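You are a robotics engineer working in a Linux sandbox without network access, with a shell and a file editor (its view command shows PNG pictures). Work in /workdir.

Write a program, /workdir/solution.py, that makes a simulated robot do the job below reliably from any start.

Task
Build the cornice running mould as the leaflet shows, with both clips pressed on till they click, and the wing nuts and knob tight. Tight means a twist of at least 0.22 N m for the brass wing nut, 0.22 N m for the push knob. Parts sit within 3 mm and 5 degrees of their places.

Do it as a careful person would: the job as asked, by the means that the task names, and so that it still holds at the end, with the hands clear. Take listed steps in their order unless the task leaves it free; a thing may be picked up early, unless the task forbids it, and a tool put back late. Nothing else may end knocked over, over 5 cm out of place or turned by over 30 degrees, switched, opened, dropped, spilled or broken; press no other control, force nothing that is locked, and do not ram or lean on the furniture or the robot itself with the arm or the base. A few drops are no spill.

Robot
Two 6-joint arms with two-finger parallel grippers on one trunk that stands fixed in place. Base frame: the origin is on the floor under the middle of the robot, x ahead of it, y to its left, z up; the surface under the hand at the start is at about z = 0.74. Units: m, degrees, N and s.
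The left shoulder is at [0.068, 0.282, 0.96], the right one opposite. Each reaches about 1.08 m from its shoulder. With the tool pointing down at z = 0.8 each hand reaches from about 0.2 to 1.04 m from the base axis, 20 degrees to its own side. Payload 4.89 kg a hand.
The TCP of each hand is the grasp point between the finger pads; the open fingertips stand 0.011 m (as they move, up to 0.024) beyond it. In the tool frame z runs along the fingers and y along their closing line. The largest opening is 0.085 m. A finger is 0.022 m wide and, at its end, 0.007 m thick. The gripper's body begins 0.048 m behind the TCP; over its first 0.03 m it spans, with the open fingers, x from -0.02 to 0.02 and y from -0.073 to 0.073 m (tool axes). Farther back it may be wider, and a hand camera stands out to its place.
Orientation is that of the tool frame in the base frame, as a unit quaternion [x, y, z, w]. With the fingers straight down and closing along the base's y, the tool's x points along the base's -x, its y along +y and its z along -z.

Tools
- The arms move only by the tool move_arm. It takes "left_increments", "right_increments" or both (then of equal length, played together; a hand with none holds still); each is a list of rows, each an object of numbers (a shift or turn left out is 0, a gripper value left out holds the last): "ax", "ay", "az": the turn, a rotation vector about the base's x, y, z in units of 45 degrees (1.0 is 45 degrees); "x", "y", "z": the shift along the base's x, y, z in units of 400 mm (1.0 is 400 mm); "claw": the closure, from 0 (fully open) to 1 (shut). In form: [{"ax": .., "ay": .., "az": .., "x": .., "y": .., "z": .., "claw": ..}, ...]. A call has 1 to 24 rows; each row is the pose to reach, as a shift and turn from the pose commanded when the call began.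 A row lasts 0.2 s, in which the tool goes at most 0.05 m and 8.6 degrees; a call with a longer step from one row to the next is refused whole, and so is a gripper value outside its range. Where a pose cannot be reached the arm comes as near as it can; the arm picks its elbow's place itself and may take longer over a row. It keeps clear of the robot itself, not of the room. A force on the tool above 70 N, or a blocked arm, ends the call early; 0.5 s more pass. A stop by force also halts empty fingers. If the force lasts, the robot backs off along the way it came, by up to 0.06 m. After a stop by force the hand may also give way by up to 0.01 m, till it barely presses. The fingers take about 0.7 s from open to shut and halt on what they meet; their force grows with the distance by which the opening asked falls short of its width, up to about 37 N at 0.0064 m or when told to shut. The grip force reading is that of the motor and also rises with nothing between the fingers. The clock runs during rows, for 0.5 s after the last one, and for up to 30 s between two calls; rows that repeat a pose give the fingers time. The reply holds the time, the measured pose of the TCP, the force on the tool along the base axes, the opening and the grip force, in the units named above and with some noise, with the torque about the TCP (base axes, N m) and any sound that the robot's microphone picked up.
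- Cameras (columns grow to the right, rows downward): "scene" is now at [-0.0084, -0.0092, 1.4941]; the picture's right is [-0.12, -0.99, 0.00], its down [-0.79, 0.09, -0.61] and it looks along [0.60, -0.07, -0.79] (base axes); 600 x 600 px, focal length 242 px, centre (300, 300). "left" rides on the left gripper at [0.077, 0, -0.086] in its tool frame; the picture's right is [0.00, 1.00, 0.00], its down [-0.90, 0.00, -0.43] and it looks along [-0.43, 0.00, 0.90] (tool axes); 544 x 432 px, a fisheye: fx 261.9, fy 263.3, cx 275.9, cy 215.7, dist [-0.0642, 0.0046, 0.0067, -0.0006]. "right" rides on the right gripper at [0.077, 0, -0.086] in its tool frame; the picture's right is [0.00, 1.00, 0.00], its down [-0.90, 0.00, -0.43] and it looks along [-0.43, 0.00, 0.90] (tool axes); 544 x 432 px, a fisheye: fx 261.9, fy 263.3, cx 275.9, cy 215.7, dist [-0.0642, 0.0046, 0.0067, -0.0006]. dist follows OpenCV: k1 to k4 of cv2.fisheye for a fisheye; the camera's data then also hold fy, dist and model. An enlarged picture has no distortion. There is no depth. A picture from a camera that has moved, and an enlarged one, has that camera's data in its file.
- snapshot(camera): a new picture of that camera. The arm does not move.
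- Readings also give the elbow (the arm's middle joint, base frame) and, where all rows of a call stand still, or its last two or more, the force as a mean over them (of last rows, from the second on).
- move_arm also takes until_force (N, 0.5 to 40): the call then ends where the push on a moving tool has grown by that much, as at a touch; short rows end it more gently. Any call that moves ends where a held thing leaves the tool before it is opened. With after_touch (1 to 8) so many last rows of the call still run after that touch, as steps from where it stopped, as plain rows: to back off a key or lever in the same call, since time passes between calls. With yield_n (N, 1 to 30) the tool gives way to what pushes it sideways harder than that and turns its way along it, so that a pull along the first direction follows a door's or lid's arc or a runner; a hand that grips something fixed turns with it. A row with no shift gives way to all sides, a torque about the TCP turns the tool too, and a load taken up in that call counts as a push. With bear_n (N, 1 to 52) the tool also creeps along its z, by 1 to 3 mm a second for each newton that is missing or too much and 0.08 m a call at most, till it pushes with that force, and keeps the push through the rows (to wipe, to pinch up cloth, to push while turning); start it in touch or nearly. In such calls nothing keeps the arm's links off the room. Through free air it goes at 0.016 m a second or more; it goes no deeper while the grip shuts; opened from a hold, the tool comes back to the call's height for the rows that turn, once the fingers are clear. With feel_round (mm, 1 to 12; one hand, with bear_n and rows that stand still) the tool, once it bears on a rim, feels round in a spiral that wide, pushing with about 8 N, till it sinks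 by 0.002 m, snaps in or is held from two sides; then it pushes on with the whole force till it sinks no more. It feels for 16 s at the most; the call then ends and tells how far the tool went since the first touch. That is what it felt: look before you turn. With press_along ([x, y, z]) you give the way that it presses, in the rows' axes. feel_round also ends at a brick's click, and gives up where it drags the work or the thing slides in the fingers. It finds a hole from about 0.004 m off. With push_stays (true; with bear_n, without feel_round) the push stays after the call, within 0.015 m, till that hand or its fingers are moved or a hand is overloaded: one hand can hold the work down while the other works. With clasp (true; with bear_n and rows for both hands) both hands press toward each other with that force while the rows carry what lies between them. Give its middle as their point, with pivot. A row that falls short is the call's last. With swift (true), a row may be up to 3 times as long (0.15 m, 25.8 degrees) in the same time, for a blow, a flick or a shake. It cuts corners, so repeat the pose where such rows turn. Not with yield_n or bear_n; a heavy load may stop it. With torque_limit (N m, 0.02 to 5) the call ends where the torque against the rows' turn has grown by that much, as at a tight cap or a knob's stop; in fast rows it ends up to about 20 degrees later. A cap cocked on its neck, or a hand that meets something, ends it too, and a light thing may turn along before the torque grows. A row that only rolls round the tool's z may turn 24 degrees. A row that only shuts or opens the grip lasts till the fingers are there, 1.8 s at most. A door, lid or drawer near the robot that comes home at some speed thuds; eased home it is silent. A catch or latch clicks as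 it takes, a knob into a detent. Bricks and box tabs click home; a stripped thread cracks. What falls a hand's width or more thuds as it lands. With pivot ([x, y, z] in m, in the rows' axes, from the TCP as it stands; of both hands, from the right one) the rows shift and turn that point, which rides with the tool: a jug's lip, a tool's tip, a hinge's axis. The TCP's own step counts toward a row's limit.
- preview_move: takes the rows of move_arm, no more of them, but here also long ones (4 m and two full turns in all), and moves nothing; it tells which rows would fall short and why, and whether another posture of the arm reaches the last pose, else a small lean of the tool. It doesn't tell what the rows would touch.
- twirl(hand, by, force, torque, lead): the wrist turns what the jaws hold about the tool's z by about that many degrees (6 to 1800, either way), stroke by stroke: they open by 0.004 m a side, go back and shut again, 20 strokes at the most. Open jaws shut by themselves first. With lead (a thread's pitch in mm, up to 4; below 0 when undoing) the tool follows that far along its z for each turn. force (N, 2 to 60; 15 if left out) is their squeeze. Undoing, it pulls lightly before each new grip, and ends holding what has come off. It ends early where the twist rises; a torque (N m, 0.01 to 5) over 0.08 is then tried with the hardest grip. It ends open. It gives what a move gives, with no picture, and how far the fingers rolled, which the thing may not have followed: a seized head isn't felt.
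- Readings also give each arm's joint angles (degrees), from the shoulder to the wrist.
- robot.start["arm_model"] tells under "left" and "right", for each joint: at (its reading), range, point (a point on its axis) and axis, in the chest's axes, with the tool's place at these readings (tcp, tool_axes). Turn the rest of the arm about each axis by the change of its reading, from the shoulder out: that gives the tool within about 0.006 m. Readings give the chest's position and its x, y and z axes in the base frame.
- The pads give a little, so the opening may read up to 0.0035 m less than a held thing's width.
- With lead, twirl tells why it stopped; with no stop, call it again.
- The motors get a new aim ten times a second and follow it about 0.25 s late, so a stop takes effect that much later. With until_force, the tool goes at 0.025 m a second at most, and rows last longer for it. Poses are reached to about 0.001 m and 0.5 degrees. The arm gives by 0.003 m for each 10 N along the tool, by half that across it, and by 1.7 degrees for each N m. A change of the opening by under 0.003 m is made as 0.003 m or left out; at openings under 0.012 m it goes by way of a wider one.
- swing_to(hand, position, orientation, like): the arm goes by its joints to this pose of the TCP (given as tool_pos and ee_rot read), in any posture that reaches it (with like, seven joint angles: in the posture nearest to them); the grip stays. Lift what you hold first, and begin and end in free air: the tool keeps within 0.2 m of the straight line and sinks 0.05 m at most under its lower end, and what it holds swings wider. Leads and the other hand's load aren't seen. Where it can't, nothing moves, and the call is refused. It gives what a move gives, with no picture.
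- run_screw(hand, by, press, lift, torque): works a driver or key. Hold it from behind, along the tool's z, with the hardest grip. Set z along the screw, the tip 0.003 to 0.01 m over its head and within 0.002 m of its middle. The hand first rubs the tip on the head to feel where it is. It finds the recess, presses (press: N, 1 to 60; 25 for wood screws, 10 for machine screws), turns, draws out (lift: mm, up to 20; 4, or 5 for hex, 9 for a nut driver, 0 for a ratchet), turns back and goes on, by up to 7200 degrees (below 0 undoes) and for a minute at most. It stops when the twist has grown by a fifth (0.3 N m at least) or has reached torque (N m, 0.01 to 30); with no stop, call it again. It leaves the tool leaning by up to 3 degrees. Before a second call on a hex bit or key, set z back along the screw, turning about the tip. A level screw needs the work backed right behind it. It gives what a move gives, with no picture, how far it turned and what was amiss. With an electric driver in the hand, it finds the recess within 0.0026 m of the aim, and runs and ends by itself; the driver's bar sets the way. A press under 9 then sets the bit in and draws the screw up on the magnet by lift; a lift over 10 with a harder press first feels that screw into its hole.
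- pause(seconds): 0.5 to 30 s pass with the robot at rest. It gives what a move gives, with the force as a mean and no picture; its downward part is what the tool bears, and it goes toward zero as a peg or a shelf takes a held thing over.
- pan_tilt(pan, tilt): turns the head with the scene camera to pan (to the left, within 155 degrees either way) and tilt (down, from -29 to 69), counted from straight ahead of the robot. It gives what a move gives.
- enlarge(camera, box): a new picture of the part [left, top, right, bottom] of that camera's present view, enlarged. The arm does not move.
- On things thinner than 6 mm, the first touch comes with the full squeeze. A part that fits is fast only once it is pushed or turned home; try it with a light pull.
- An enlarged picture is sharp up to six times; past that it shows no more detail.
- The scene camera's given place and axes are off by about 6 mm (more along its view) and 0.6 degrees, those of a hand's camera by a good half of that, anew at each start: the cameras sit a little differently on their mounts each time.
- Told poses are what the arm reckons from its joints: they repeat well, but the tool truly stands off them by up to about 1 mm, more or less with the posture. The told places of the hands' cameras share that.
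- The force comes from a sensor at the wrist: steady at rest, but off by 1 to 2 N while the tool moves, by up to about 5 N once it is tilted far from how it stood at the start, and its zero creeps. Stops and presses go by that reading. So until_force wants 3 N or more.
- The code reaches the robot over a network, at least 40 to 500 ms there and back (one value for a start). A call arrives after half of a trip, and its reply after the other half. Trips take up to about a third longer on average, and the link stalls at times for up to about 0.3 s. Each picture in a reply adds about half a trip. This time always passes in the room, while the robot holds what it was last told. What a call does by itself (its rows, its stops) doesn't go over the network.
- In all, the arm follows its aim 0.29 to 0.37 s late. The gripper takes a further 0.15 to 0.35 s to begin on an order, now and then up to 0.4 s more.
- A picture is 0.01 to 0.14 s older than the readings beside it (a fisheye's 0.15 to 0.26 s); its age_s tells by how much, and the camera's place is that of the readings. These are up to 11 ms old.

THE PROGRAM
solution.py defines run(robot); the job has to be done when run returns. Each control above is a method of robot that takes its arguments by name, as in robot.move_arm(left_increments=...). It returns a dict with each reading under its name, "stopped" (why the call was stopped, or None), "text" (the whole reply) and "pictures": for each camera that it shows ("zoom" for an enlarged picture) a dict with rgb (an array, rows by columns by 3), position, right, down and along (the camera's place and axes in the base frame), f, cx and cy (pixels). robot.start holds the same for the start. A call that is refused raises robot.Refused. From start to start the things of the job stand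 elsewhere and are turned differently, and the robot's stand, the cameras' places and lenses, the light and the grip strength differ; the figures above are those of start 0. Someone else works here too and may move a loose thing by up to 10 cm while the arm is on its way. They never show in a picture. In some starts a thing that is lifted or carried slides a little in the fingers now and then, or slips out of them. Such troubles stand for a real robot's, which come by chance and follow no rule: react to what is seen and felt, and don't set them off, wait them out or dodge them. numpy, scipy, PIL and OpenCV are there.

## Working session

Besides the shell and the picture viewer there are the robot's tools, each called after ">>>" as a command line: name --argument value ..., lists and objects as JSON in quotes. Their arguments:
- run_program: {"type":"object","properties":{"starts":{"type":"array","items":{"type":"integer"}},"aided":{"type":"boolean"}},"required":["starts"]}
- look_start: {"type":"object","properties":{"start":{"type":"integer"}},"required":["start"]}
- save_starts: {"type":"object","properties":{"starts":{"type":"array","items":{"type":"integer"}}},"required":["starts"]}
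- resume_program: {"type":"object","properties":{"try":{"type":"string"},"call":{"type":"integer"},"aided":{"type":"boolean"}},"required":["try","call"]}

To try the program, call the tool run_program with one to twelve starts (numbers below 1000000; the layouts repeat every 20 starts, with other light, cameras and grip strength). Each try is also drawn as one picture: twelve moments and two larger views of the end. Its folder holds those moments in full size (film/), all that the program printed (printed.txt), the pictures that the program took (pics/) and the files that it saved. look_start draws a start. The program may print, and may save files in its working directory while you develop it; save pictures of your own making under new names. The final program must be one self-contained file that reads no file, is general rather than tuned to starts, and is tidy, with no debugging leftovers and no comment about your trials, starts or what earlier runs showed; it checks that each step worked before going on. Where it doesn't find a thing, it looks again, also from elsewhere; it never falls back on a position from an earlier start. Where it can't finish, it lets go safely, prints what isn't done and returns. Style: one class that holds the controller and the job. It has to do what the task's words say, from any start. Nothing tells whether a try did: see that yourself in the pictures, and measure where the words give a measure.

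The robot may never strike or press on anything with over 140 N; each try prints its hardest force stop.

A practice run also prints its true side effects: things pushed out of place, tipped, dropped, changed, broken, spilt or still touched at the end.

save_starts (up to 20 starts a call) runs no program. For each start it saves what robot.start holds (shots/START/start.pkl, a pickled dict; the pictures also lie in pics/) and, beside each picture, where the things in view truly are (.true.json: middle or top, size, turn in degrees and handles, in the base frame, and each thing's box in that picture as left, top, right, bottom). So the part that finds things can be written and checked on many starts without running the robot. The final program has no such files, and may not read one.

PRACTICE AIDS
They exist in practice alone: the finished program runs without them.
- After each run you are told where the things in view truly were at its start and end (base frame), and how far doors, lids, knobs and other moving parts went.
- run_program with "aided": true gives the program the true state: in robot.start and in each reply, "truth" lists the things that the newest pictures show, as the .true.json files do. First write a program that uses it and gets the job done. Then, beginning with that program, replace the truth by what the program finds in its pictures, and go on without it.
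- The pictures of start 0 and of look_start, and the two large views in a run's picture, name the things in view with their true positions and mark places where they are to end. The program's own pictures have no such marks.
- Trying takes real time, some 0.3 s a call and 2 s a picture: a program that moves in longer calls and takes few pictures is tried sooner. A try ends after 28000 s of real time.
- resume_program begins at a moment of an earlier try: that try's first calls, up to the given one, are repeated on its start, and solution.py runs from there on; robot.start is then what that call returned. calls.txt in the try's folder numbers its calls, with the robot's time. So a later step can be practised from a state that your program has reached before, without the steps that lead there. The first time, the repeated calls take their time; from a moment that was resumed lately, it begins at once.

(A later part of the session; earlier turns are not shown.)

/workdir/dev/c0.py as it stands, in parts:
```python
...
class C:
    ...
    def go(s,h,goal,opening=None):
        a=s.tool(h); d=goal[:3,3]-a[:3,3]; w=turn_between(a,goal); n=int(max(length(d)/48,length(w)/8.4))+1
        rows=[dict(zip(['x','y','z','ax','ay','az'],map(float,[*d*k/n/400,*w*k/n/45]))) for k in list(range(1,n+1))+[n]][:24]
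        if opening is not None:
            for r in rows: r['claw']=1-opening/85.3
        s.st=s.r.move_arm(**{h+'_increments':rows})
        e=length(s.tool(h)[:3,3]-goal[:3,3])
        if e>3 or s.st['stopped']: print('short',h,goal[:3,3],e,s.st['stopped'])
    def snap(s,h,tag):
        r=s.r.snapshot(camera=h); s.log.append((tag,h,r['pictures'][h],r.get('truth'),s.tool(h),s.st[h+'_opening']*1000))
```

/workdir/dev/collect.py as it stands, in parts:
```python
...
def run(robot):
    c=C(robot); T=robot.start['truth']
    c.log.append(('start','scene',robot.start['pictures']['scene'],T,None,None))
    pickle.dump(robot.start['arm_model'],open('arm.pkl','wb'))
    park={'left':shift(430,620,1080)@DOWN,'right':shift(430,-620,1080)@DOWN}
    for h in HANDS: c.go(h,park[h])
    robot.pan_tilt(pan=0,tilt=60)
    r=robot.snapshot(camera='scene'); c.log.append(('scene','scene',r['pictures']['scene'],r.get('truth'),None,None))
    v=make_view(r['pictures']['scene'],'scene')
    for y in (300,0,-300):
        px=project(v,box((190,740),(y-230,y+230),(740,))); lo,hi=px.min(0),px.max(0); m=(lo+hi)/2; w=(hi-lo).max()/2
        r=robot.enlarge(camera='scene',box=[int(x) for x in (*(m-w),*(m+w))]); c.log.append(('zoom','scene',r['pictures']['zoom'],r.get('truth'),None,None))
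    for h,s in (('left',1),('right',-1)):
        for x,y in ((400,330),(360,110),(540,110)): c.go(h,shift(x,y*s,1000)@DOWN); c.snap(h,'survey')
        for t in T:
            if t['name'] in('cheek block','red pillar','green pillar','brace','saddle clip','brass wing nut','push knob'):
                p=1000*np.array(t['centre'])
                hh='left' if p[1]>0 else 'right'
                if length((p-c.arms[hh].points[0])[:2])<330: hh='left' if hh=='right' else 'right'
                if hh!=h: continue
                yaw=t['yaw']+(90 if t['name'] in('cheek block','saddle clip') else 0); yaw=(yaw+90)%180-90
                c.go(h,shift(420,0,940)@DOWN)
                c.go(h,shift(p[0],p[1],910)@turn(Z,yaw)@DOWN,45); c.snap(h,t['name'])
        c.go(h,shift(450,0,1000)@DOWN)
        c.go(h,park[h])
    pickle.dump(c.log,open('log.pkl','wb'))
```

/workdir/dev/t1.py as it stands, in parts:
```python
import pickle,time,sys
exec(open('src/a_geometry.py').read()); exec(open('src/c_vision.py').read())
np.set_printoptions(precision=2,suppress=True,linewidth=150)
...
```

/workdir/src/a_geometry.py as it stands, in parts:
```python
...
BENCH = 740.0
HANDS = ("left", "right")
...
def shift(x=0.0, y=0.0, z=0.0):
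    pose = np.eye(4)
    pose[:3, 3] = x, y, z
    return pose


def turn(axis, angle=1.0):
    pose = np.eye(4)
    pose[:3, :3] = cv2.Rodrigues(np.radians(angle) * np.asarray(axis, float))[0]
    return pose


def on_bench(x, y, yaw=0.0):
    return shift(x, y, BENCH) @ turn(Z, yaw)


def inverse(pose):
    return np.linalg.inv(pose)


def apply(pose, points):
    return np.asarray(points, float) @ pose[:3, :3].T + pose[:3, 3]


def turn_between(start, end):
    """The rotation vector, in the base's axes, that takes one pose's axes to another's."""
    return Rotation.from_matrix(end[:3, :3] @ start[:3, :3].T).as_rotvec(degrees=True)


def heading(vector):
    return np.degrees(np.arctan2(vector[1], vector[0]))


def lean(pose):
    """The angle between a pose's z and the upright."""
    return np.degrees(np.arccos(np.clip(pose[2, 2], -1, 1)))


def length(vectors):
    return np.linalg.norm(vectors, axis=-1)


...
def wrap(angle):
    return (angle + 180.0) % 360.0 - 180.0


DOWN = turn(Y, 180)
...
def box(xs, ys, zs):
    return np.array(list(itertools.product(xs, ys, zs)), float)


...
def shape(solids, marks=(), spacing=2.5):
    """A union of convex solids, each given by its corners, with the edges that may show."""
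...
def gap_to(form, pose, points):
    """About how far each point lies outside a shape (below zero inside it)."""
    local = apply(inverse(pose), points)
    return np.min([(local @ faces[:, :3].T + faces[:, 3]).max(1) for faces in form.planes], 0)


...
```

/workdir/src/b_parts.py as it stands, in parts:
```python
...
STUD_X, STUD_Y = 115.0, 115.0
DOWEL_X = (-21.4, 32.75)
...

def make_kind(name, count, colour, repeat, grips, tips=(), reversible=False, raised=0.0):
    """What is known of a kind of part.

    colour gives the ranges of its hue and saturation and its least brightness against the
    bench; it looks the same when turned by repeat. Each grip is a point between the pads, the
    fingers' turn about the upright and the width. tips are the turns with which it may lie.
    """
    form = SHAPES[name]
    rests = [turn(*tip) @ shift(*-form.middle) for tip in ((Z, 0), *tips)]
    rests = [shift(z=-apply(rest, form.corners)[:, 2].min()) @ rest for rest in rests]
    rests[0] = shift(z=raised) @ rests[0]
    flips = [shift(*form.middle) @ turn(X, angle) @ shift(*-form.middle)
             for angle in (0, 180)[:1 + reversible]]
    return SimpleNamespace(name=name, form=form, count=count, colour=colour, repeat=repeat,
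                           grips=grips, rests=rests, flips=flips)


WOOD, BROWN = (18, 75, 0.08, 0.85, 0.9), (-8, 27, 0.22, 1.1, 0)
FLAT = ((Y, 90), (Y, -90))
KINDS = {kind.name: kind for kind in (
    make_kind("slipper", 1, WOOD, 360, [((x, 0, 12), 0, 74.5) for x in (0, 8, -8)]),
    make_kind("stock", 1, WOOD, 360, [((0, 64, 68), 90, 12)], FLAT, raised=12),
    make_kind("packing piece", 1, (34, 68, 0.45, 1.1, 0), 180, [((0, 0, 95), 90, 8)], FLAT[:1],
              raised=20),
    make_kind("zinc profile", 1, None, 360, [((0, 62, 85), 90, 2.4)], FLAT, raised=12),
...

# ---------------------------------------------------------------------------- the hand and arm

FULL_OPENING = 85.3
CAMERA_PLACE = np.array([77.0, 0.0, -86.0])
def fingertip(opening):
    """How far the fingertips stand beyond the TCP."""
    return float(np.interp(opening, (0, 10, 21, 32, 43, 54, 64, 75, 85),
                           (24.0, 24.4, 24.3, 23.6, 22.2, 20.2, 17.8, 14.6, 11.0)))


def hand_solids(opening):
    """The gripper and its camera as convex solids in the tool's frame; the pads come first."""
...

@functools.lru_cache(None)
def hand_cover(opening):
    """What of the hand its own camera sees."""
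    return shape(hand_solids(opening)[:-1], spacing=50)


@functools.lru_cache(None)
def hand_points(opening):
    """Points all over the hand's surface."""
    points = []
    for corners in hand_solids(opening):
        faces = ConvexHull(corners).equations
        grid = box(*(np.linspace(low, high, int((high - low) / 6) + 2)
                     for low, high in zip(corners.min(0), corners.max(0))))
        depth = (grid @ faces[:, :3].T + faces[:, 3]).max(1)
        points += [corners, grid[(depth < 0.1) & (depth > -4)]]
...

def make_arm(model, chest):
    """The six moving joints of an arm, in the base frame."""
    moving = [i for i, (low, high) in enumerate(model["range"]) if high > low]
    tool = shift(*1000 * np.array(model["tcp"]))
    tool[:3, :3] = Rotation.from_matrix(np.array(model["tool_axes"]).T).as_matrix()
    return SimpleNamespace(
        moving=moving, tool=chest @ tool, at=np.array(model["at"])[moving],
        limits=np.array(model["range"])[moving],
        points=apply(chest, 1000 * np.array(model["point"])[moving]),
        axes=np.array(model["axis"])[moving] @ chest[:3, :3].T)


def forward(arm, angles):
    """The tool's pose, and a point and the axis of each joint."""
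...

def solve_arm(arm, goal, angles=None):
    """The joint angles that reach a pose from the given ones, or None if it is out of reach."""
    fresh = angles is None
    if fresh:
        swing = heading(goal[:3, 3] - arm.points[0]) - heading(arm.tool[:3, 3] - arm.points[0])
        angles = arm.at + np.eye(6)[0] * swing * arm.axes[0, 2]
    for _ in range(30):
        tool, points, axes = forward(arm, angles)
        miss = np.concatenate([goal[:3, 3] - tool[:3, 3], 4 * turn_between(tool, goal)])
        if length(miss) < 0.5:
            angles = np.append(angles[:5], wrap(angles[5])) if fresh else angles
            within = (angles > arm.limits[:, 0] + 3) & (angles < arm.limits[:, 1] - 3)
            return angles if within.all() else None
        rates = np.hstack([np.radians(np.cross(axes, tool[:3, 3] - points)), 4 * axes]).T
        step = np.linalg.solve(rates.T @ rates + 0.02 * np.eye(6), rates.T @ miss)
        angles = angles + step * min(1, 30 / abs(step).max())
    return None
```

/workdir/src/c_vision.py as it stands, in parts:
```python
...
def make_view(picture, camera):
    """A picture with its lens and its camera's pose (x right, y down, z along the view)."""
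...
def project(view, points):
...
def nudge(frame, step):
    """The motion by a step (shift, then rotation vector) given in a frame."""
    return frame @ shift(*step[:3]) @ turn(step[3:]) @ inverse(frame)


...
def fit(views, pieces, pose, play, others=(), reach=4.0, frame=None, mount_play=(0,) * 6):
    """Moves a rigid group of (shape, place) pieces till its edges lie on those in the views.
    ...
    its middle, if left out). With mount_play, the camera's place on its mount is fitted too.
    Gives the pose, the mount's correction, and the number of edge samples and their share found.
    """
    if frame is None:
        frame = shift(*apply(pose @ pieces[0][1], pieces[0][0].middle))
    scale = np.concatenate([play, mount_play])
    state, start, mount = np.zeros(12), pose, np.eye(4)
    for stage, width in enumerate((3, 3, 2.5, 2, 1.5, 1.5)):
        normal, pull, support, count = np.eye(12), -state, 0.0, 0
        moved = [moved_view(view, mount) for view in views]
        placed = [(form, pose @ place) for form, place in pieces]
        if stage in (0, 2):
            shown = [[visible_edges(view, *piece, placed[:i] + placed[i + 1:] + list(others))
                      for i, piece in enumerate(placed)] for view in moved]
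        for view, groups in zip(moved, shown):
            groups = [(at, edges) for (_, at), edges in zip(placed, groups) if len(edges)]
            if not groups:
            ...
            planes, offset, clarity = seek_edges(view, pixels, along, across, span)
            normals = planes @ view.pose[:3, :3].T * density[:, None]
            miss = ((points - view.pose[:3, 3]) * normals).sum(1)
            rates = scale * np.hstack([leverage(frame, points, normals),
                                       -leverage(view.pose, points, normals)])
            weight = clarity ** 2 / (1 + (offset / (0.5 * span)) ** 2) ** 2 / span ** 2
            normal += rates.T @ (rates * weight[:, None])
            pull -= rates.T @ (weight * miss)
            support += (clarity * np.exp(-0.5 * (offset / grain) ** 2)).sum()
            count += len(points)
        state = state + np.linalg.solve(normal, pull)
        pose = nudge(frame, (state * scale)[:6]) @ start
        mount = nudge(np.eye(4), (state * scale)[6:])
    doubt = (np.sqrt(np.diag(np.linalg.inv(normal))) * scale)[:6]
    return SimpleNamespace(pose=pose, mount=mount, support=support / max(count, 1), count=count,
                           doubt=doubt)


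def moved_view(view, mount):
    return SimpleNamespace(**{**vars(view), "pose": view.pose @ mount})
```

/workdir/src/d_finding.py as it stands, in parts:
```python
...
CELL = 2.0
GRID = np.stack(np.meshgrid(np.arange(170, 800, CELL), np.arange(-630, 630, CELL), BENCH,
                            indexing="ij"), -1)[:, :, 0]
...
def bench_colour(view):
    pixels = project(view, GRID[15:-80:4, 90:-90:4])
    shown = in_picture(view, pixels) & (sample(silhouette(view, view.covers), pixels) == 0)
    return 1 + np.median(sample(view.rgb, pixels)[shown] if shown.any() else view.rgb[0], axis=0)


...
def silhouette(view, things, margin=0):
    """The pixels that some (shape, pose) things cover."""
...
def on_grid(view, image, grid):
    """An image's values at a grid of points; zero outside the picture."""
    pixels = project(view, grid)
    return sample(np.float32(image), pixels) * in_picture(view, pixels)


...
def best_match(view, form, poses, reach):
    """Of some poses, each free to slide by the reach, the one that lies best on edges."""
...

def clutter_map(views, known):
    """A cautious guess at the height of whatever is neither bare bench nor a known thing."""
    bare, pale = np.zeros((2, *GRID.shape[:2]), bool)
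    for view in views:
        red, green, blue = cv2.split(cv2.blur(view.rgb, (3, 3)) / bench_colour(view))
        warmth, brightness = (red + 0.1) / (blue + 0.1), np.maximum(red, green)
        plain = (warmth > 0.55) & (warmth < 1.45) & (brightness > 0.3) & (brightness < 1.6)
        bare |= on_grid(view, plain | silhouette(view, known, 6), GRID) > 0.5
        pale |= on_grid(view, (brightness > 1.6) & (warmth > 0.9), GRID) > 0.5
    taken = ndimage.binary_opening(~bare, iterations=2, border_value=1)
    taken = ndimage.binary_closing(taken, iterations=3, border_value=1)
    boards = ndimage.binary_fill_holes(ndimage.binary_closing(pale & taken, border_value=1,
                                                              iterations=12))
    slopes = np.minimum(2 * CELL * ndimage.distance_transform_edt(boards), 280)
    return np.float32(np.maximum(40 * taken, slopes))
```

View /workdir/tmp/a.png

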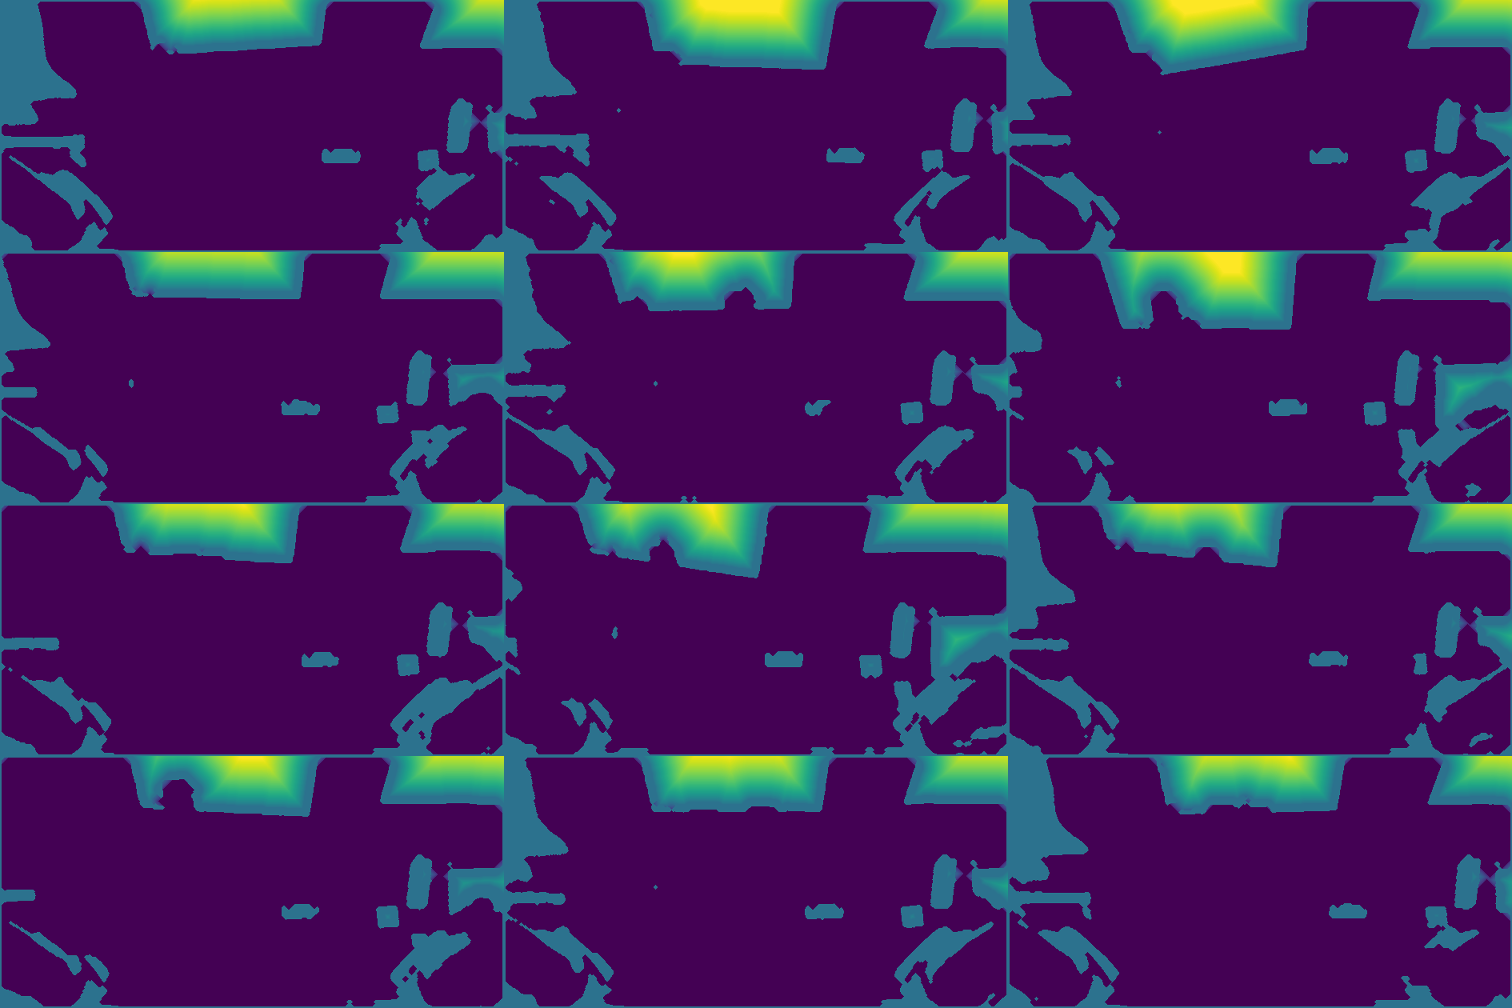

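```bash
cd /workdir && python3 - <<'E'
s=open('src/d_finding.py').read()
s=s[:s.index('def clutter_map')].rstrip()+'\n'
open('src/d_finding.py','w').write(s)
s=open('src/b_parts.py').read()
old=s[s.index('    flips = ['):s.index('WOOD, BROWN')]
new='''    spins = [turn(Z, angle) for angle in range(0, 360, repeat or 30)]
    flip = shift(*form.middle) @ turn(X, 180) @ shift(*-form.middle)
    return SimpleNamespace(name=name, form=form, count=count, colour=colour, repeat=repeat,
                           grips=grips, rests=rests, spins=spins,
                           twins=spins + [flip @ spin for spin in spins] * reversible)


'''
s=s.replace(old,new)
s=s.replace('''    rests = [turn(*tip) @ shift(*-form.middle)''','''    rests = [turn(*tip) @ shift(*-form.middle)''')
s=s.replace('''
def make_kind(''','''RACK = shape([box((-31, 31), (-66, 196), (-12, 0)), box((-26, 26), (-36, 36), (0, 58))],
             spacing=50)


def make_kind(''',1).replace('}\n\nRACK','}\nRACK')
open('src/b_parts.py','w').write(s)
E
cat > src/e_room.py <<'E'


# ---------------------------------------------------------------------------- room on the bench

def clutter_map(views, known):
    """A cautious guess at the height of whatever is neither bare bench nor a known thing."""
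    bare = np.zeros(GRID.shape[:2], bool)
    for view in views:
        red, green, blue = cv2.split(cv2.blur(view.rgb, (3, 3)) / bench_colour(view))
        warmth, brightness = (red + 0.1) / (blue + 0.1), np.maximum(red, green)
        plain = (warmth > 0.55) & (warmth < 1.35) & (brightness > 0.3) & (brightness < 1.6)
        bare |= on_grid(view, plain | silhouette(view, known, 6), GRID) > 0.5
    taken = cv2.morphologyEx(np.uint8(~bare), cv2.MORPH_OPEN, disc(5))
    taken = ndimage.binary_fill_holes(cv2.morphologyEx(taken, cv2.MORPH_CLOSE, disc(8)))
    return np.float32(taken * np.clip(2 * room_in(~taken), 40, 280))


def disc(radius):
    return cv2.getStructuringElement(cv2.MORPH_ELLIPSE, (2 * int(radius / CELL) + 1,) * 2)


def room_in(heights):
    """How far each cell lies from the nearest one that is taken."""
    return CELL * ndimage.distance_transform_edt(heights == 0)


def cells(points):
    """The rows and columns of the bench's grid under some points."""
    index = ((points[..., :2] - GRID[0, 0, :2]) / CELL).round().astype(np.int32)
    return index[..., 0].clip(0, GRID.shape[0] - 1), index[..., 1].clip(0, GRID.shape[1] - 1)


def relief(things):
    """The heights of some (shape, pose) things over the bench."""
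    heights = np.zeros(GRID.shape[:2], np.float32)
    solids = [apply(pose, corners) for form, pose in things for corners in form.solids]
    for corners in sorted(solids, key=lambda corners: corners[:, 2].max()):
        outline = cv2.convexHull(np.column_stack(cells(corners)[::-1]))
        cv2.fillConvexPoly(heights, outline, max(corners[:, 2].max() - BENCH, 1))
    return heights


def headroom(heights, points):
    """How far the lowest of some points stays over each of a stack of height maps."""
    return (points[:, 2] - BENCH - heights[(..., *cells(points))]).min(-1)


def footprint(form, pose=np.eye(4)):
    """Points on the bench under a shape's edges."""
    points = apply(pose, form.edges[:, 0]) * (1, 1, 0)
    return np.unique((points / 5).round(), axis=0) * 5


def grips_of(kind):
    """The (cost, tool's pose in the part's frame, width) of each way to take a kind of part."""
    for rank, (point, yaw, width) in enumerate(kind.grips):
        for side, tilt in itertools.product((0, 180), range(-180, 180, 15)):
            depth = 9 - 6.5 * abs(np.sin(np.radians(2 * tilt)))
            yield 0.3 * rank, (shift(*point) @ turn(Z, yaw + side) @ DOWN @ turn(Y, tilt)
                               @ shift(z=depth - fingertip(width))), width


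def between(start, end, stride, swing=8.0):
    """Poses in a straight line from one pose to another, without the first."""
    way, spin = end[:3, 3] - start[:3, 3], turn_between(start, end)
    count = int(max(length(way) / stride, length(spin) / swing) + 0.999) or 1
    axes = shift(*-start[:3, 3]) @ start
    return [shift(*start[:3, 3] + way * share) @ turn(spin, share) @ axes
            for share in np.arange(1, count + 1) / count]
E
python3 - <<'E'
s=open('/workdir/src/b_parts.py').read()
old=s[s.index('@functools.lru_cache(None)\ndef hand_points'):s.index('def make_arm')]
new='''@functools.lru_cache(None)
def hand_points(opening):
    """Points all over the hand's surface."""
    points = []
    for corners in hand_solids(opening):
        faces = ConvexHull(corners).equations
        spacing = 5 if corners[:, 2].max() > -20 else 10
        grid = box(*(np.linspace(low, high, int((high - low) / spacing) + 2)
                     for low, high in zip(corners.min(0), corners.max(0))))
        depth = (grid @ faces[:, :3].T + faces[:, 3]).max(1)
        points += [corners, grid[(depth < 0.1) & (depth > -4)]]
    return np.vstack(points)


'''
s=s.replace(old,new)
open('/workdir/src/b_parts.py','w').write(s)
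E
cd /workdir; grep -h -i -m3 "sound\|thud\|click" runs/00[367]*/printed.txt runs/00[367]*/calls.txt | head -5; python3 - <<'E'
import pickle
L=pickle.load(open('/workdir/runs/007_start0/log.pkl','rb'))
n=0
for tag,r in L:
    if isinstance(r,dict) and r.get('stopped'):
        print(list(r)); print(r['text'][:900]); print('STOPPED',r['stopped']); break
E
head -c 600 runs/009_start6/printed.txt; head -5 runs/007_start0/calls.txt | cut -c1-200
```

```text
[-47.0, -12.1, 0.0, 109.9, 97.7, 90.0, -47.0]
(430, 620, 1080) right OOOOO OOOOO OOOOO OOOOO OOOOO JOO.O J....
[-13.1, 11.3, 0.0, 76.5, 87.8, 90.1, -13.1]
(650, 420, 1150) right JOOOO J.... JOOOO JOOOO JOOOO J.O.. J....
[-80.9, -17.2, 0.0, 110.6, 93.4, 90.0, -80.9]
(250, 760, 1100) right OOOOO OOOOO OOOOO OOOOO JOOOO J.... J....
[-30.1, -24.1, 0.0, 92.6, 68.6, 89.9, -30.1]
(380, 450, 1250) right OOOOO JOOO. JOOOO JOOOO OOOOO J.O.. J....
normal left BBBBB BBBBB BBBBB BBBBB BBBBB ..... ....J
[5.1, -11.3, 0.0, 109.3, 97.7, 89.9, 5.1]
[5.8, -18.6, 0.0, 114.6, 96.2, 89.9, 96.0] 6.199999999999999 he1 0.2 s preview_move
2 0.6 s preview_move
3 0.9 s preview_move
4 1.2 s preview_move
5 1.5 s preview_move
```

```bash
cd /workdir; python3 - <<'E'
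import pickle
for run in ('003','004','006'):
  try: L=pickle.load(open(f'/workdir/runs/{run}_start0/log.pkl','rb'))
  except Exception as e: continue
  for tag,r in L:
    if isinstance(r,dict) and r.get('stopped'):
        print([k for k in r if not k.startswith(('left','right'))]); print(r['text'][:400]); print('STOPPED',r['stopped']); break
L=pickle.load(open(f'/workdir/runs/007_start0/log.pkl','rb'))
print([ (t,str(r)[:500]) for t,r in L if 'short' in str(r)][:1])
E
grep -v "^\[" runs/009_start6/printed.txt | cut -c1-420 | tail -n +5; grep -n "for \|P=\|pts" runs/009_start6/solution.py | tail -12 | cut -c1-250
```

```text
['stopped', 'text', 'clock', 'chest position', 'chest axes', 'head pan, tilt', 'stopped in row 15 (left hand)', 'truth', 'pictures']
clock: 26.7
left_tool_pos: [0.41, 0.2095, 0.8213]
left_ee_rot: [0.0, 1.0, 0.0, 0.0]
left_wrist_force: [0.0, 0.0, 0.4]
left_moment: [-0.01, 0.05, -0.01]
left_opening: 0.012
left_grip_force: 37.2
left_joint angles: [11.8, 7.6, 0.0, 136.5, 144.1, 90.0, 11.8]
left_elbow: [0.114, 0.4019, 1.3809]
right_tool_pos: [0.4499, -0.1005, 1.0005]
right_ee_rot: [-0.598, 0.6, 0.377, 0.376]
right_wrist_force: [0.0,
STOPPED stopped in row 15 (left hand): the force on the tool changed by as much as was asked; the commanded pose now lies on the row's line, as far along as the tool got
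['stopped', 'text', 'clock', 'chest position', 'chest axes', 'head pan, tilt', 'stopped in row 23 (left hand)', 'pictures']
clock: 38.4
left_tool_pos: [0.3198, -0.2099, 0.751]
left_ee_rot: [0.0, 1.0, 0.001, 0.001]
left_wrist_force: [0.2, 0.5, 0.3]
left_moment: [-0.06, 0.03, 0.01]
left_opening: 0.0853
left_grip_force: 0.1
left_joint angles: [56.3, 43.2, 0.0, 91.8, 135.0, 90.2, 56.3]
left_elbow: [0.2159, 0.174, 1.2699]
right_tool_pos: [0.4496, -0.4996, 1.0493]
right_ee_rot: [-0.003, 1.0, -0.001, 0.001]
right_wrist_force:
STOPPED stopped in row 23 (left hand): the force on the tool changed by as much as was asked; the commanded pose now lies on the row's line, as far along as the tool got
[]
normal left BBBBB BBBBB BBBBB BBBBB BBBBB ..... ....J
flipped left JJBBB JJBBB JJBBB JJBBB JJBBB JJ... JJ..J
flipped left JJ... JJ... JJ... JJ..J JJ..J JJ...
short left [226. 338. 900.] 31.801415062855312 None
O right hand would fall short: row 1, 2 (row 1: the arm would meet the other arm; short by 0.007 m and 0.0 degrees; another posture of the arm reaches the last pose)
J left hand would fall short: row 1, 2 (row 1: joint 6 at its end (1 is at the shoulder); short by 0.339 m and 117.0 degrees; another posture of the arm reaches the last pose)
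B left hand would fall short: row 2 (row 2: the arm would meet the robot's body; short by 0.094 m and 0.0 degrees; another posture of the arm reaches the last pose)
495:            groups = [(at, edges) for (_, at), edges in zip(placed, groups) if len(edges)]
498:            points = np.vstack([apply(at, edges[:, 0]) for at, edges in groups])
499:            lines = [edge_lines(view, *group) for group in groups]
500:            pixels, along, across = (np.vstack(column) for column in zip(*lines))
532:        s.arms={h:make_arm(s.st['arm_model'][h],chest) for h in HANDS}
537:        rows=[dict(zip(['x','y','z','ax','ay','az'],map(float,[*d*k/n/400,*w*k/n/45]))) for k in list(range(1,n+1))+[n]][:24]
539:            for r in rows: r['claw']=1-opening/85.3
550:        for g in (shift(z=150)@goal,goal):
557:    pts=((226,338),(284,328),(249,380),(259,415),(236,304),(230,200),(230,0))
558:    def table(h,nm,pts=pts): print(nm,h,' '.join(''.join(pv(h,shift(x,y,766)@turn(Z,w)@DOWN) for w in (-135,-90,0,90,135)) for x,y in pts))
560:    for p in ((430,620,1080),(650,420,1150),(250,760,1100),(380,450,1250)):
572:    for k in seen: print(k,seen[k])
```

```bash
cd /workdir && python3 - <<'E'
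s=open('src/b_parts.py').read()
old=s[s.index('def solve_arm'):]
new='''def solve_arm(arm, goal, margin=0.0):
    """The joint angles that reach a pose with a margin to their ends, or None."""
    swing = heading(goal[:3, 3] - arm.points[0]) - heading(arm.tool[:3, 3] - arm.points[0])
    angles = arm.at + np.eye(6)[0] * swing * arm.axes[0, 2]
    for _ in range(25):
        tool, points, axes = forward(arm, angles)
        miss = np.concatenate([goal[:3, 3] - tool[:3, 3], 4 * turn_between(tool, goal)])
        if length(miss) < 0.2:
            angles[5] = wrap(angles[5])
            free = (angles > arm.limits[:, 0] + margin) & (angles < arm.limits[:, 1] - margin)
            return angles if free.all() else None
        rates = np.hstack([np.radians(np.cross(axes, tool[:3, 3] - points)), 4 * axes]).T
        step = np.linalg.solve(rates.T @ rates + 0.02 * np.eye(6), rates.T @ miss)
        angles = angles + step * min(1, 30 / abs(step).max())
    return None
'''
s=s.replace(old,new)
s=s.replace('''

# ---------------------------------------------------------------------------- the hand and arm''','''

def make_seat(name, title, place, rise, base="slipper"):
    """A part's place on the slipper or the stock, and how far above it the part first enters."""
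    return SimpleNamespace(name=name, title=title, place=place, rise=rise, base=base)


SEATS = (
    make_seat("cheek block", "red side's cheek block", shift(DOWEL_X[0], 0, 20), 30),
    make_seat("cheek block", "green side's cheek block", shift(DOWEL_X[1], 0, 20), 30),
    make_seat("stock", "stock", shift(0.4), 12),
    make_seat("zinc profile", "zinc profile", shift(7.8), 12),
    make_seat("packing piece", "packing piece", shift(13.2), 12),
    make_seat("clip", "inner clip", shift(1.3, 69, 69), 16, "stock"),
    make_seat("clip", "outer clip", shift(1.3, 168, 69), 16, "stock"),
    make_seat("red pillar", "red pillar", shift(-STUD_X, 0, 20), 91),
    make_seat("green pillar", "green pillar", shift(STUD_X, 0, 20), 101),
    make_seat("brace", "red side's brace", shift(-STUD_X, 0, 85), 34),
    make_seat("brace", "green side's brace", shift(STUD_X, 0, 95), 26),
    make_seat("wing nut", "red side's wing nut", shift(-STUD_X, 0, 95), 16),
    make_seat("wing nut", "green side's wing nut", shift(STUD_X, 0, 105), 16),
    make_seat("knob", "knob", shift(0, STUD_Y, 105), 14, "stock"))


# ---------------------------------------------------------------------------- the hand and arm''',1)
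open('src/b_parts.py','w').write(s)
s=open('src/c_vision.py').read()
s=s.replace("normal, pull, support, count = np.eye(12), -state, 0.0, 0","normal, pull, found = np.eye(12), -state, []")
s=s.replace('''            support += (clarity * np.exp(-0.5 * (offset / grain) ** 2)).sum()
            count += len(points)
''','''            found.append(clarity * np.exp(-0.5 * (offset / grain) ** 2))
''')
old=s[s.index('    doubt = ('):s.index('def moved_view')]
s=s.replace(old,'''    count = sum(map(len, found))
    return SimpleNamespace(pose=pose, mount=mount, count=count,
                           support=sum(map(sum, found)) / max(count, 20),
                           weakest=min((share.mean() for share in found), default=0))


''')
open('src/c_vision.py','w').write(s)
E
cat > src/f_motion.py <<'E'


# ---------------------------------------------------------------------------- the controller

SIDES = {"left": 1, "right": -1}
FLAT_PLAY = (5, 5, 0.5, 0.1, 0.1, 5)


class MouldBuilder:
    """Holds the robot and what is known of the bench, and does the job.

    A step that goes wrong raises RuntimeError; the hands then let go and it is tried afresh.
    """

    def __init__(self, robot):
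        self.robot = robot
        self.reading = robot.start
        chest = shift(*1000 * np.array(robot.start["chest position"]))
        chest[:3, :3] = np.array(robot.start["chest axes"]).T
        self.arms = {hand: make_arm(robot.start["arm_model"][hand], chest) for hand in HANDS}
        self.aim = {hand: self.tool(hand) for hand in HANDS}
        self.hand = HANDS[0]
        self.mounts = {camera: np.eye(4) for camera in (*HANDS, "scene")}
        self.parts = [SimpleNamespace(kind=kind, form=kind.form, pose=None, seat=None, misses=[])
                      for kind in KINDS.values() for _ in range(kind.count)]
        self.slipper, self.stock = self.parts[:2]
        self.held = self.hold = None
        self.rack = []
        self.clutter = np.float32(np.clip(2 * (GRID[..., 0] - 600), 0, 280))

    # ------------------------------------------------------------------------ moving

    def call(self, control, **arguments):
        reply = getattr(self.robot, control)(**arguments)
        if "left_tool_pos" in reply:
            self.reading = reply
            if self.held:
                self.held.pose = self.tool() @ self.hold
        return reply

    def tool(self, hand=None):
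        hand = hand or self.hand
        pose = shift(*1000 * np.array(self.reading[hand + "_tool_pos"]))
        pose[:3, :3] = Rotation.from_quat(self.reading[hand + "_ee_rot"]).as_matrix()
        return pose

    def opening(self):
        return 1000 * self.reading[self.hand + "_opening"]

    def rows(self, poses, opening=None):
        aim, rows = self.aim[self.hand], []
        for pose in poses:
            values = *(pose[:3, 3] - aim[:3, 3]) / 400, *turn_between(aim, pose) / 45
            rows.append(dict(zip(("x", "y", "z", "ax", "ay", "az"), map(float, values))))
            if opening is not None:
                rows[-1]["claw"] = float(np.clip(1 - opening / FULL_OPENING, 0, 1))
        return {self.hand + "_increments": rows}

    def play(self, poses, opening=None, **options):
        """Takes the working hand through some poses. Tells whether it was stopped on the way."""
        for first in range(0, len(poses), 22):
            rows = poses[first:first + 22]
            stopped = self.call("move_arm", **self.rows(rows, opening), **options)["stopped"]
            self.track(rows[-1], bool(stopped) or "bear_n" in options)
            if stopped:
                return True
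        return False

    def track(self, aim, cut_short):
        """Keeps count of the pose that the arm is told to hold, which its next rows start from."""
        tool = self.tool()
        if cut_short:
            aim = shift(z=tool[2, 3] - aim[2, 3]) @ aim
        miss, twist = tool[:3, 3] - aim[:3, 3], turn_between(aim, tool)
        loaded = length(np.array(self.reading[self.hand + "_wrist_force"])) > 6
        share = 1 if length(miss) > 3 or length(twist) > 2 else 0 if loaded else 0.3
        self.aim[self.hand] = nudge(shift(*aim[:3, 3]), share * np.append(miss, twist)) @ aim

    def move(self, goal, stride=20, opening=None):
        self.follow(between(self.aim[self.hand], goal, stride), opening)

    def follow(self, poses, opening=None):
        """Goes through free air and comes to rest."""
        stopped = self.play(poses + poses[-1:], opening)
        self.check_grip()
        if stopped or length(self.tool()[:3, 3] - poses[-1][:3, 3]) > 8:
            raise RuntimeError("the arm did not get through")

    def feel(self, goal, force=4.0, stride=2.0):
        """Goes straight on till the hand meets something. Gives the way that was left to go."""
        self.play(between(self.aim[self.hand], goal, stride), until_force=force)
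        self.check_grip()
        return length(self.tool()[:3, 3] - goal[:3, 3])

    def set_fingers(self, opening):
        self.play([self.aim[self.hand]] * 3, opening)

    def check_grip(self):
        if self.held and self.opening() < 0.4 * self.width - 0.6:
            name, self.held = self.held.kind.name, None
            raise RuntimeError(f"the {name} slipped out of the fingers")

    def route(self, start, goal):
        """Poses close together from one to another, as the joints would turn evenly."""
        arm = self.arms[self.hand]
        first, last = solve_arm(arm, start, -4), solve_arm(arm, goal, -4)
        if first is None or last is None:
            return [start] + between(start, goal, 10, 3)
        count = int(max(abs(last - first).max() / 2.5, length(goal[:3, 3] - start[:3, 3]) / 10))
        return [start] + [forward(arm, angles)[0]
                          for angles in np.linspace(first, last, count + 2)[1:-1]] + [goal]

    def travel(self, goal, opening=None):
        """Goes up, across no higher than needed, and straight down to a pose."""
        points = np.vstack([hand_points(round(width or self.opening())) for width in (0, opening)])
        if self.held:
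            points = np.vstack([points, apply(self.hold, self.held.form.edges[:, 0])])
        heights = cv2.dilate(self.heights(self.held), disc(12))
        route = self.route(self.aim[self.hand], goal)
        levels = [pose[2, 3] + max(0, 20 - headroom(heights, apply(pose, points))) for pose in route]
        levels = ndimage.maximum_filter1d(levels, 5)
        levels = np.minimum(np.maximum.accumulate(levels), np.maximum.accumulate(levels[::-1])[::-1])
        raised = [shift(z=level - pose[2, 3]) @ pose for level, pose in zip(levels, route)]
        stride = 30 if self.held else 45
        across = thinned(raised, stride) + between(raised[-1], goal, 25)
        if opening is None:
            return self.follow(between(route[0], raised[0], 20) + across)
        self.play(between(route[0], raised[0], 30))
        self.follow(across + [goal] * (5 - len(across)), opening)

    def use(self, hand):
        """Works on with the given hand, with the other one out of its way."""
        self.hand = HANDS[hand == HANDS[0]]
        side = SIDES[self.hand]
        parking = shift(300, 720 * side, 1100) @ turn(Z, 60 * side) @ DOWN
        if length(self.tool()[:3, 3] - parking[:3, 3]) > 20:
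            self.travel(parking)
        self.hand = hand

    def stand_back(self):
        """Lifts both hands out of the head camera's view of the bench."""
        for self.hand in self.hand, HANDS[self.hand == HANDS[0]]:
            self.travel(shift(560, 170 * SIDES[self.hand], 1130) @ DOWN)
E
cat >> src/e_room.py <<'E'


def thinned(path, stride):
    """Poses along a path, after its first, that each lie one row's way from the one before."""
    dense = [pose for start, end in zip(path, path[1:]) for pose in between(start, end, 8, 2)]
    kept = [path[0]]
    for pose, following in zip(dense, dense[1:]):
        if (length(following[:3, 3] - kept[-1][:3, 3]) > stride
                or length(turn_between(kept[-1], following)) > 8):
            kept.append(pose)
    return kept[1:] + [path[-1]]
E
cat > src/g_looking.py <<'E'

    # ------------------------------------------------------------------------ looking

    def things(self, *without):
        """The (shape, pose) of all that is known to stand on the bench."""
        return self.rack + [(part.form, part.pose) for part in self.parts if part.pose is not None
                            and not any(part is other for other in without)]

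    def heights(self, *without):
        return np.maximum(self.clutter, relief(self.things(*without)))

    def loose_parts(self):
        return [part for part in self.parts[1:] if not part.seat and part is not self.held]

    def fitted_parts(self):
        return [part for part in self.parts if part.seat]

    def view_of(self, picture, camera):
        view = moved_view(make_view(picture, camera), self.mounts[camera])
        if camera == self.hand:
            view.covers = [(hand_cover(round(self.opening())), self.tool())]
        return view

    def look(self, camera=None):
        camera = camera or self.hand
        return self.view_of(self.call("snapshot", camera=camera)["pictures"][camera], camera)

    def zoom(self, view, point, width):
        """An enlarged view of what lies around a point."""
        whole = np.array(view.rgb.shape[1::-1])
        size = width * view.focal[0] / ((point - view.pose[:3, 3]) @ view.pose[:3, 2])
        size = int(np.clip(size, 90, 400))
        left, top = np.clip(project(view, point) - size / 2, 0, whole - size).astype(int).tolist()
        reply = self.call("enlarge", camera=view.camera, box=[left, top, left + size, top + size])
        return self.view_of(reply["pictures"]["zoom"], view.camera)

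    def overview(self):
        self.stand_back()
        view = self.look("scene")
        return [self.zoom(view, np.array([400, y, BENCH]), 560) for y in (300, 0, -300)] + [view]

    def sweep(self):
        """Views of the whole bench from close by, one after the other."""
        for hand, stops in itertools.product(HANDS[::-1], [((360, 330), (330, 110), (520, 110),
                                                            (540, 360))]):
            self.use(hand)
            for x, y in stops:
                self.travel(shift(x, y * SIDES[hand], BENCH + 210) @ DOWN, FULL_OPENING)
                yield self.look()

    def recognise(self, views, parts, least=0.55, anyhow=False):
        """Gives a pose to those of some missing parts that show clearly enough."""
        for kind in KINDS.values():
            missing = [part for part in parts if part.kind is kind and part.pose is None]
            rests = kind.rests if anyhow or "pillar" in kind.name else kind.rests[:1]
            found = [sighting for view in views if missing
                     for sighting in self.sightings(view, kind, rests)]
            for score, pose in sorted(found, key=lambda sighting: -sighting[0]):
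                middle = apply(pose, kind.form.middle)
                taken = [gap_to(part.form, at, [middle])[0] < 8 for part in self.parts
                         for at in (part.pose, *part.misses) if part.kind is kind and at is not None]
                if missing and score > least and not any(taken):
                    missing.pop().pose = pose
        return all(part.pose is not None for part in parts)

    def sightings(self, view, kind, rests):
        """The zinc has the bench's colour: it is sought by its edges alone, beside the stock."""
        if kind.colour:
            return sightings(view, kind, rests, self.things()[len(self.rack):])
        found = []
        for aside in (-120, -90, -60, -30, 30, 60, 90, 120) if self.stock.pose is not None else ():
            pose = best_match(view, kind.form, [self.stock.pose @ shift(aside)], 16)
            result = fit([view], [(kind.form, np.eye(4))], pose, FLAT_PLAY, self.things(), 2,
                         mount_play=(3, 3, 6, 0, 0, 0))
            found.append((result.support * min(1, result.count / 100), result.pose))
        return found

    def search(self, parts, views=()):
        """Finds missing parts, however they lie: in the given views, from above, or close by."""
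        seen = list(views)
        if self.recognise(seen, parts) or self.recognise(seen, parts, 0.6, anyhow=True):
            return
        views = self.overview()[:3]
        for part in self.loose_parts():
            if part.pose is not None and not self.confirm(part, views, 8, 0.45):
                parts = parts + [part]
                part.pose = None
        for views in itertools.chain([views], ([view] for view in self.sweep())):
            seen += views
            if self.recognise(views, parts) or self.recognise(views, parts, 0.6, anyhow=True):
                return
        self.recognise(seen, parts, 0.38, anyhow=True)

    def confirm(self, part, views, reach, least=0.55):
        """Corrects a part's pose by some views, if it shows in them about where it should be."""
        others, pieces = self.things(part), [(part.form, np.eye(4))]
        result = fit(views, pieces, part.pose, FLAT_PLAY, others, reach)
        if result.support > least:
            self.shift_part(part, result.pose)
        return result.support > least

    def shift_part(self, part, pose):
        """Notes a part's new pose; what is fitted to it goes along."""
        change = pose @ inverse(part.pose)
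        for other in self.fitted_parts():
            if part is self.slipper or other.seat.base == part.kind.name:
                other.pose = change @ other.pose
        part.pose = pose

    def measure(self, part, views):
        """Finds a part's exact pose in two views; it may be propped up on something."""
        others, pieces = self.things(part), [(part.form, np.eye(4))]
        rough = fit(views, pieces, part.pose, (8, 8, 8, 6, 6, 8), others, 12)
        free = fit(views, pieces, rough.pose, (4, 4, 4, 4, 4, 6), others, 3)
        flat = fit(views, pieces, settled(part.kind, free.pose), FLAT_PLAY, others, 2)
        result = flat if flat.support > free.support - 0.05 else free
        if result.weakest > 0.42 and result.support > 0.5:
            self.shift_part(part, result.pose)
            return True
        return False

    def calibrate(self, hand):
        """Finds how a hand's camera sits on its mount, from several views of the slipper."""
        for _ in range(4):
            self.use(hand)
            self.mounts[hand], views = np.eye(4), []
            for yaw, tilt, height in (-75, 0, 190), (-20, -20, 200), (25, 15, 170), (80, 0, 160):
                x, y = self.slipper.pose[:2, 3]
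                outward = heading(np.array([x, y]) - self.arms[hand].points[0, :2])
                self.travel(on_bench(max(x, 330), y, yaw + outward + 15 * SIDES[hand])
                            @ turn(Y, tilt) @ shift(z=height) @ DOWN, FULL_OPENING)
                views.append(self.look())
            result = SimpleNamespace(pose=self.slipper.pose, mount=np.eye(4))
            for reach in 30, 6, 2:
                result = fit([moved_view(view, self.mounts[hand]) for view in views],
                             [(self.slipper.form, np.eye(4))], result.pose, (20, 20, 0.3, 0, 0, 4),
                             reach=reach, mount_play=(5, 5, 6, 0.6, 0.6, 0.6))
                self.mounts[hand] = self.mounts[hand] @ result.mount
            if result.weakest > 0.5:
                self.slipper.pose = result.pose
                return
            self.mounts[hand], self.slipper.pose = np.eye(4), None
            self.find(self.slipper)
        raise RuntimeError("the hand cameras could not be checked against the slipper")

    def find(self, part, views=()):
        if part.pose is None:
            self.search([part], views)
        if part.pose is None:
            part.misses = []
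            raise RuntimeError(f"the {part.kind.name} is nowhere to be seen")

    def survey(self):
        """Checks the cameras, finds all parts and maps what else stands on the bench."""
        self.call("pan_tilt", pan=0, tilt=60)
        views = self.overview()
        self.recognise(views[:3], self.parts)
        self.clutter = clutter_map(views, self.things())
        self.find(self.slipper)
        for hand in HANDS:
            self.calibrate(hand)
        views = self.overview()
        mount = fit(views[:3], [(self.slipper.form, np.eye(4))], self.slipper.pose, (0,) * 6,
                    reach=30, mount_play=(7, 7, 10, 0.7, 0.7, 0.7)).mount
        self.mounts["scene"] = self.mounts["scene"] @ mount
        views = [moved_view(view, mount) for view in views]
        for part in self.loose_parts():
            part.pose = None
        seen, closer = views[:3], self.sweep()
        fresh = seen
        while fresh and not self.recognise(fresh, self.parts):
            fresh = list(itertools.islice(closer, 1))
            seen = seen + fresh
        self.recognise(seen, self.parts, 0.38)
        self.rack = [(RACK, part.pose) for part in self.parts
                     if part.kind.name in PLATES and part.pose is not None]
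        self.clutter = clutter_map(views, self.things())
E
cat >> src/d_finding.py <<'E'


def settled(kind, pose):
    """The nearest pose in which a part lies square on the bench, or stands in the rack."""
    axes = np.vstack([pose[:3, :3].T, -pose[:3, :3].T])
    up, middle = axes[axes[:, 2].argmax()], apply(pose, kind.form.middle)
    pose = nudge(shift(*middle), np.append((0, 0, 0), np.degrees(np.cross(up, Z)))) @ pose
    floor = apply(kind.rests[0], kind.form.corners)[:, 2].min() * (lean(pose) < 5)
    return shift(z=BENCH + floor - apply(pose, kind.form.corners)[:, 2].min()) @ pose
E
sed -i 's/^FLAT = ((Y, 90), (Y, -90))/FLAT = ((Y, 90), (Y, -90))\nPLATES = ("stock", "zinc profile", "packing piece")/' src/b_parts.py
```

```text
(no output)
```

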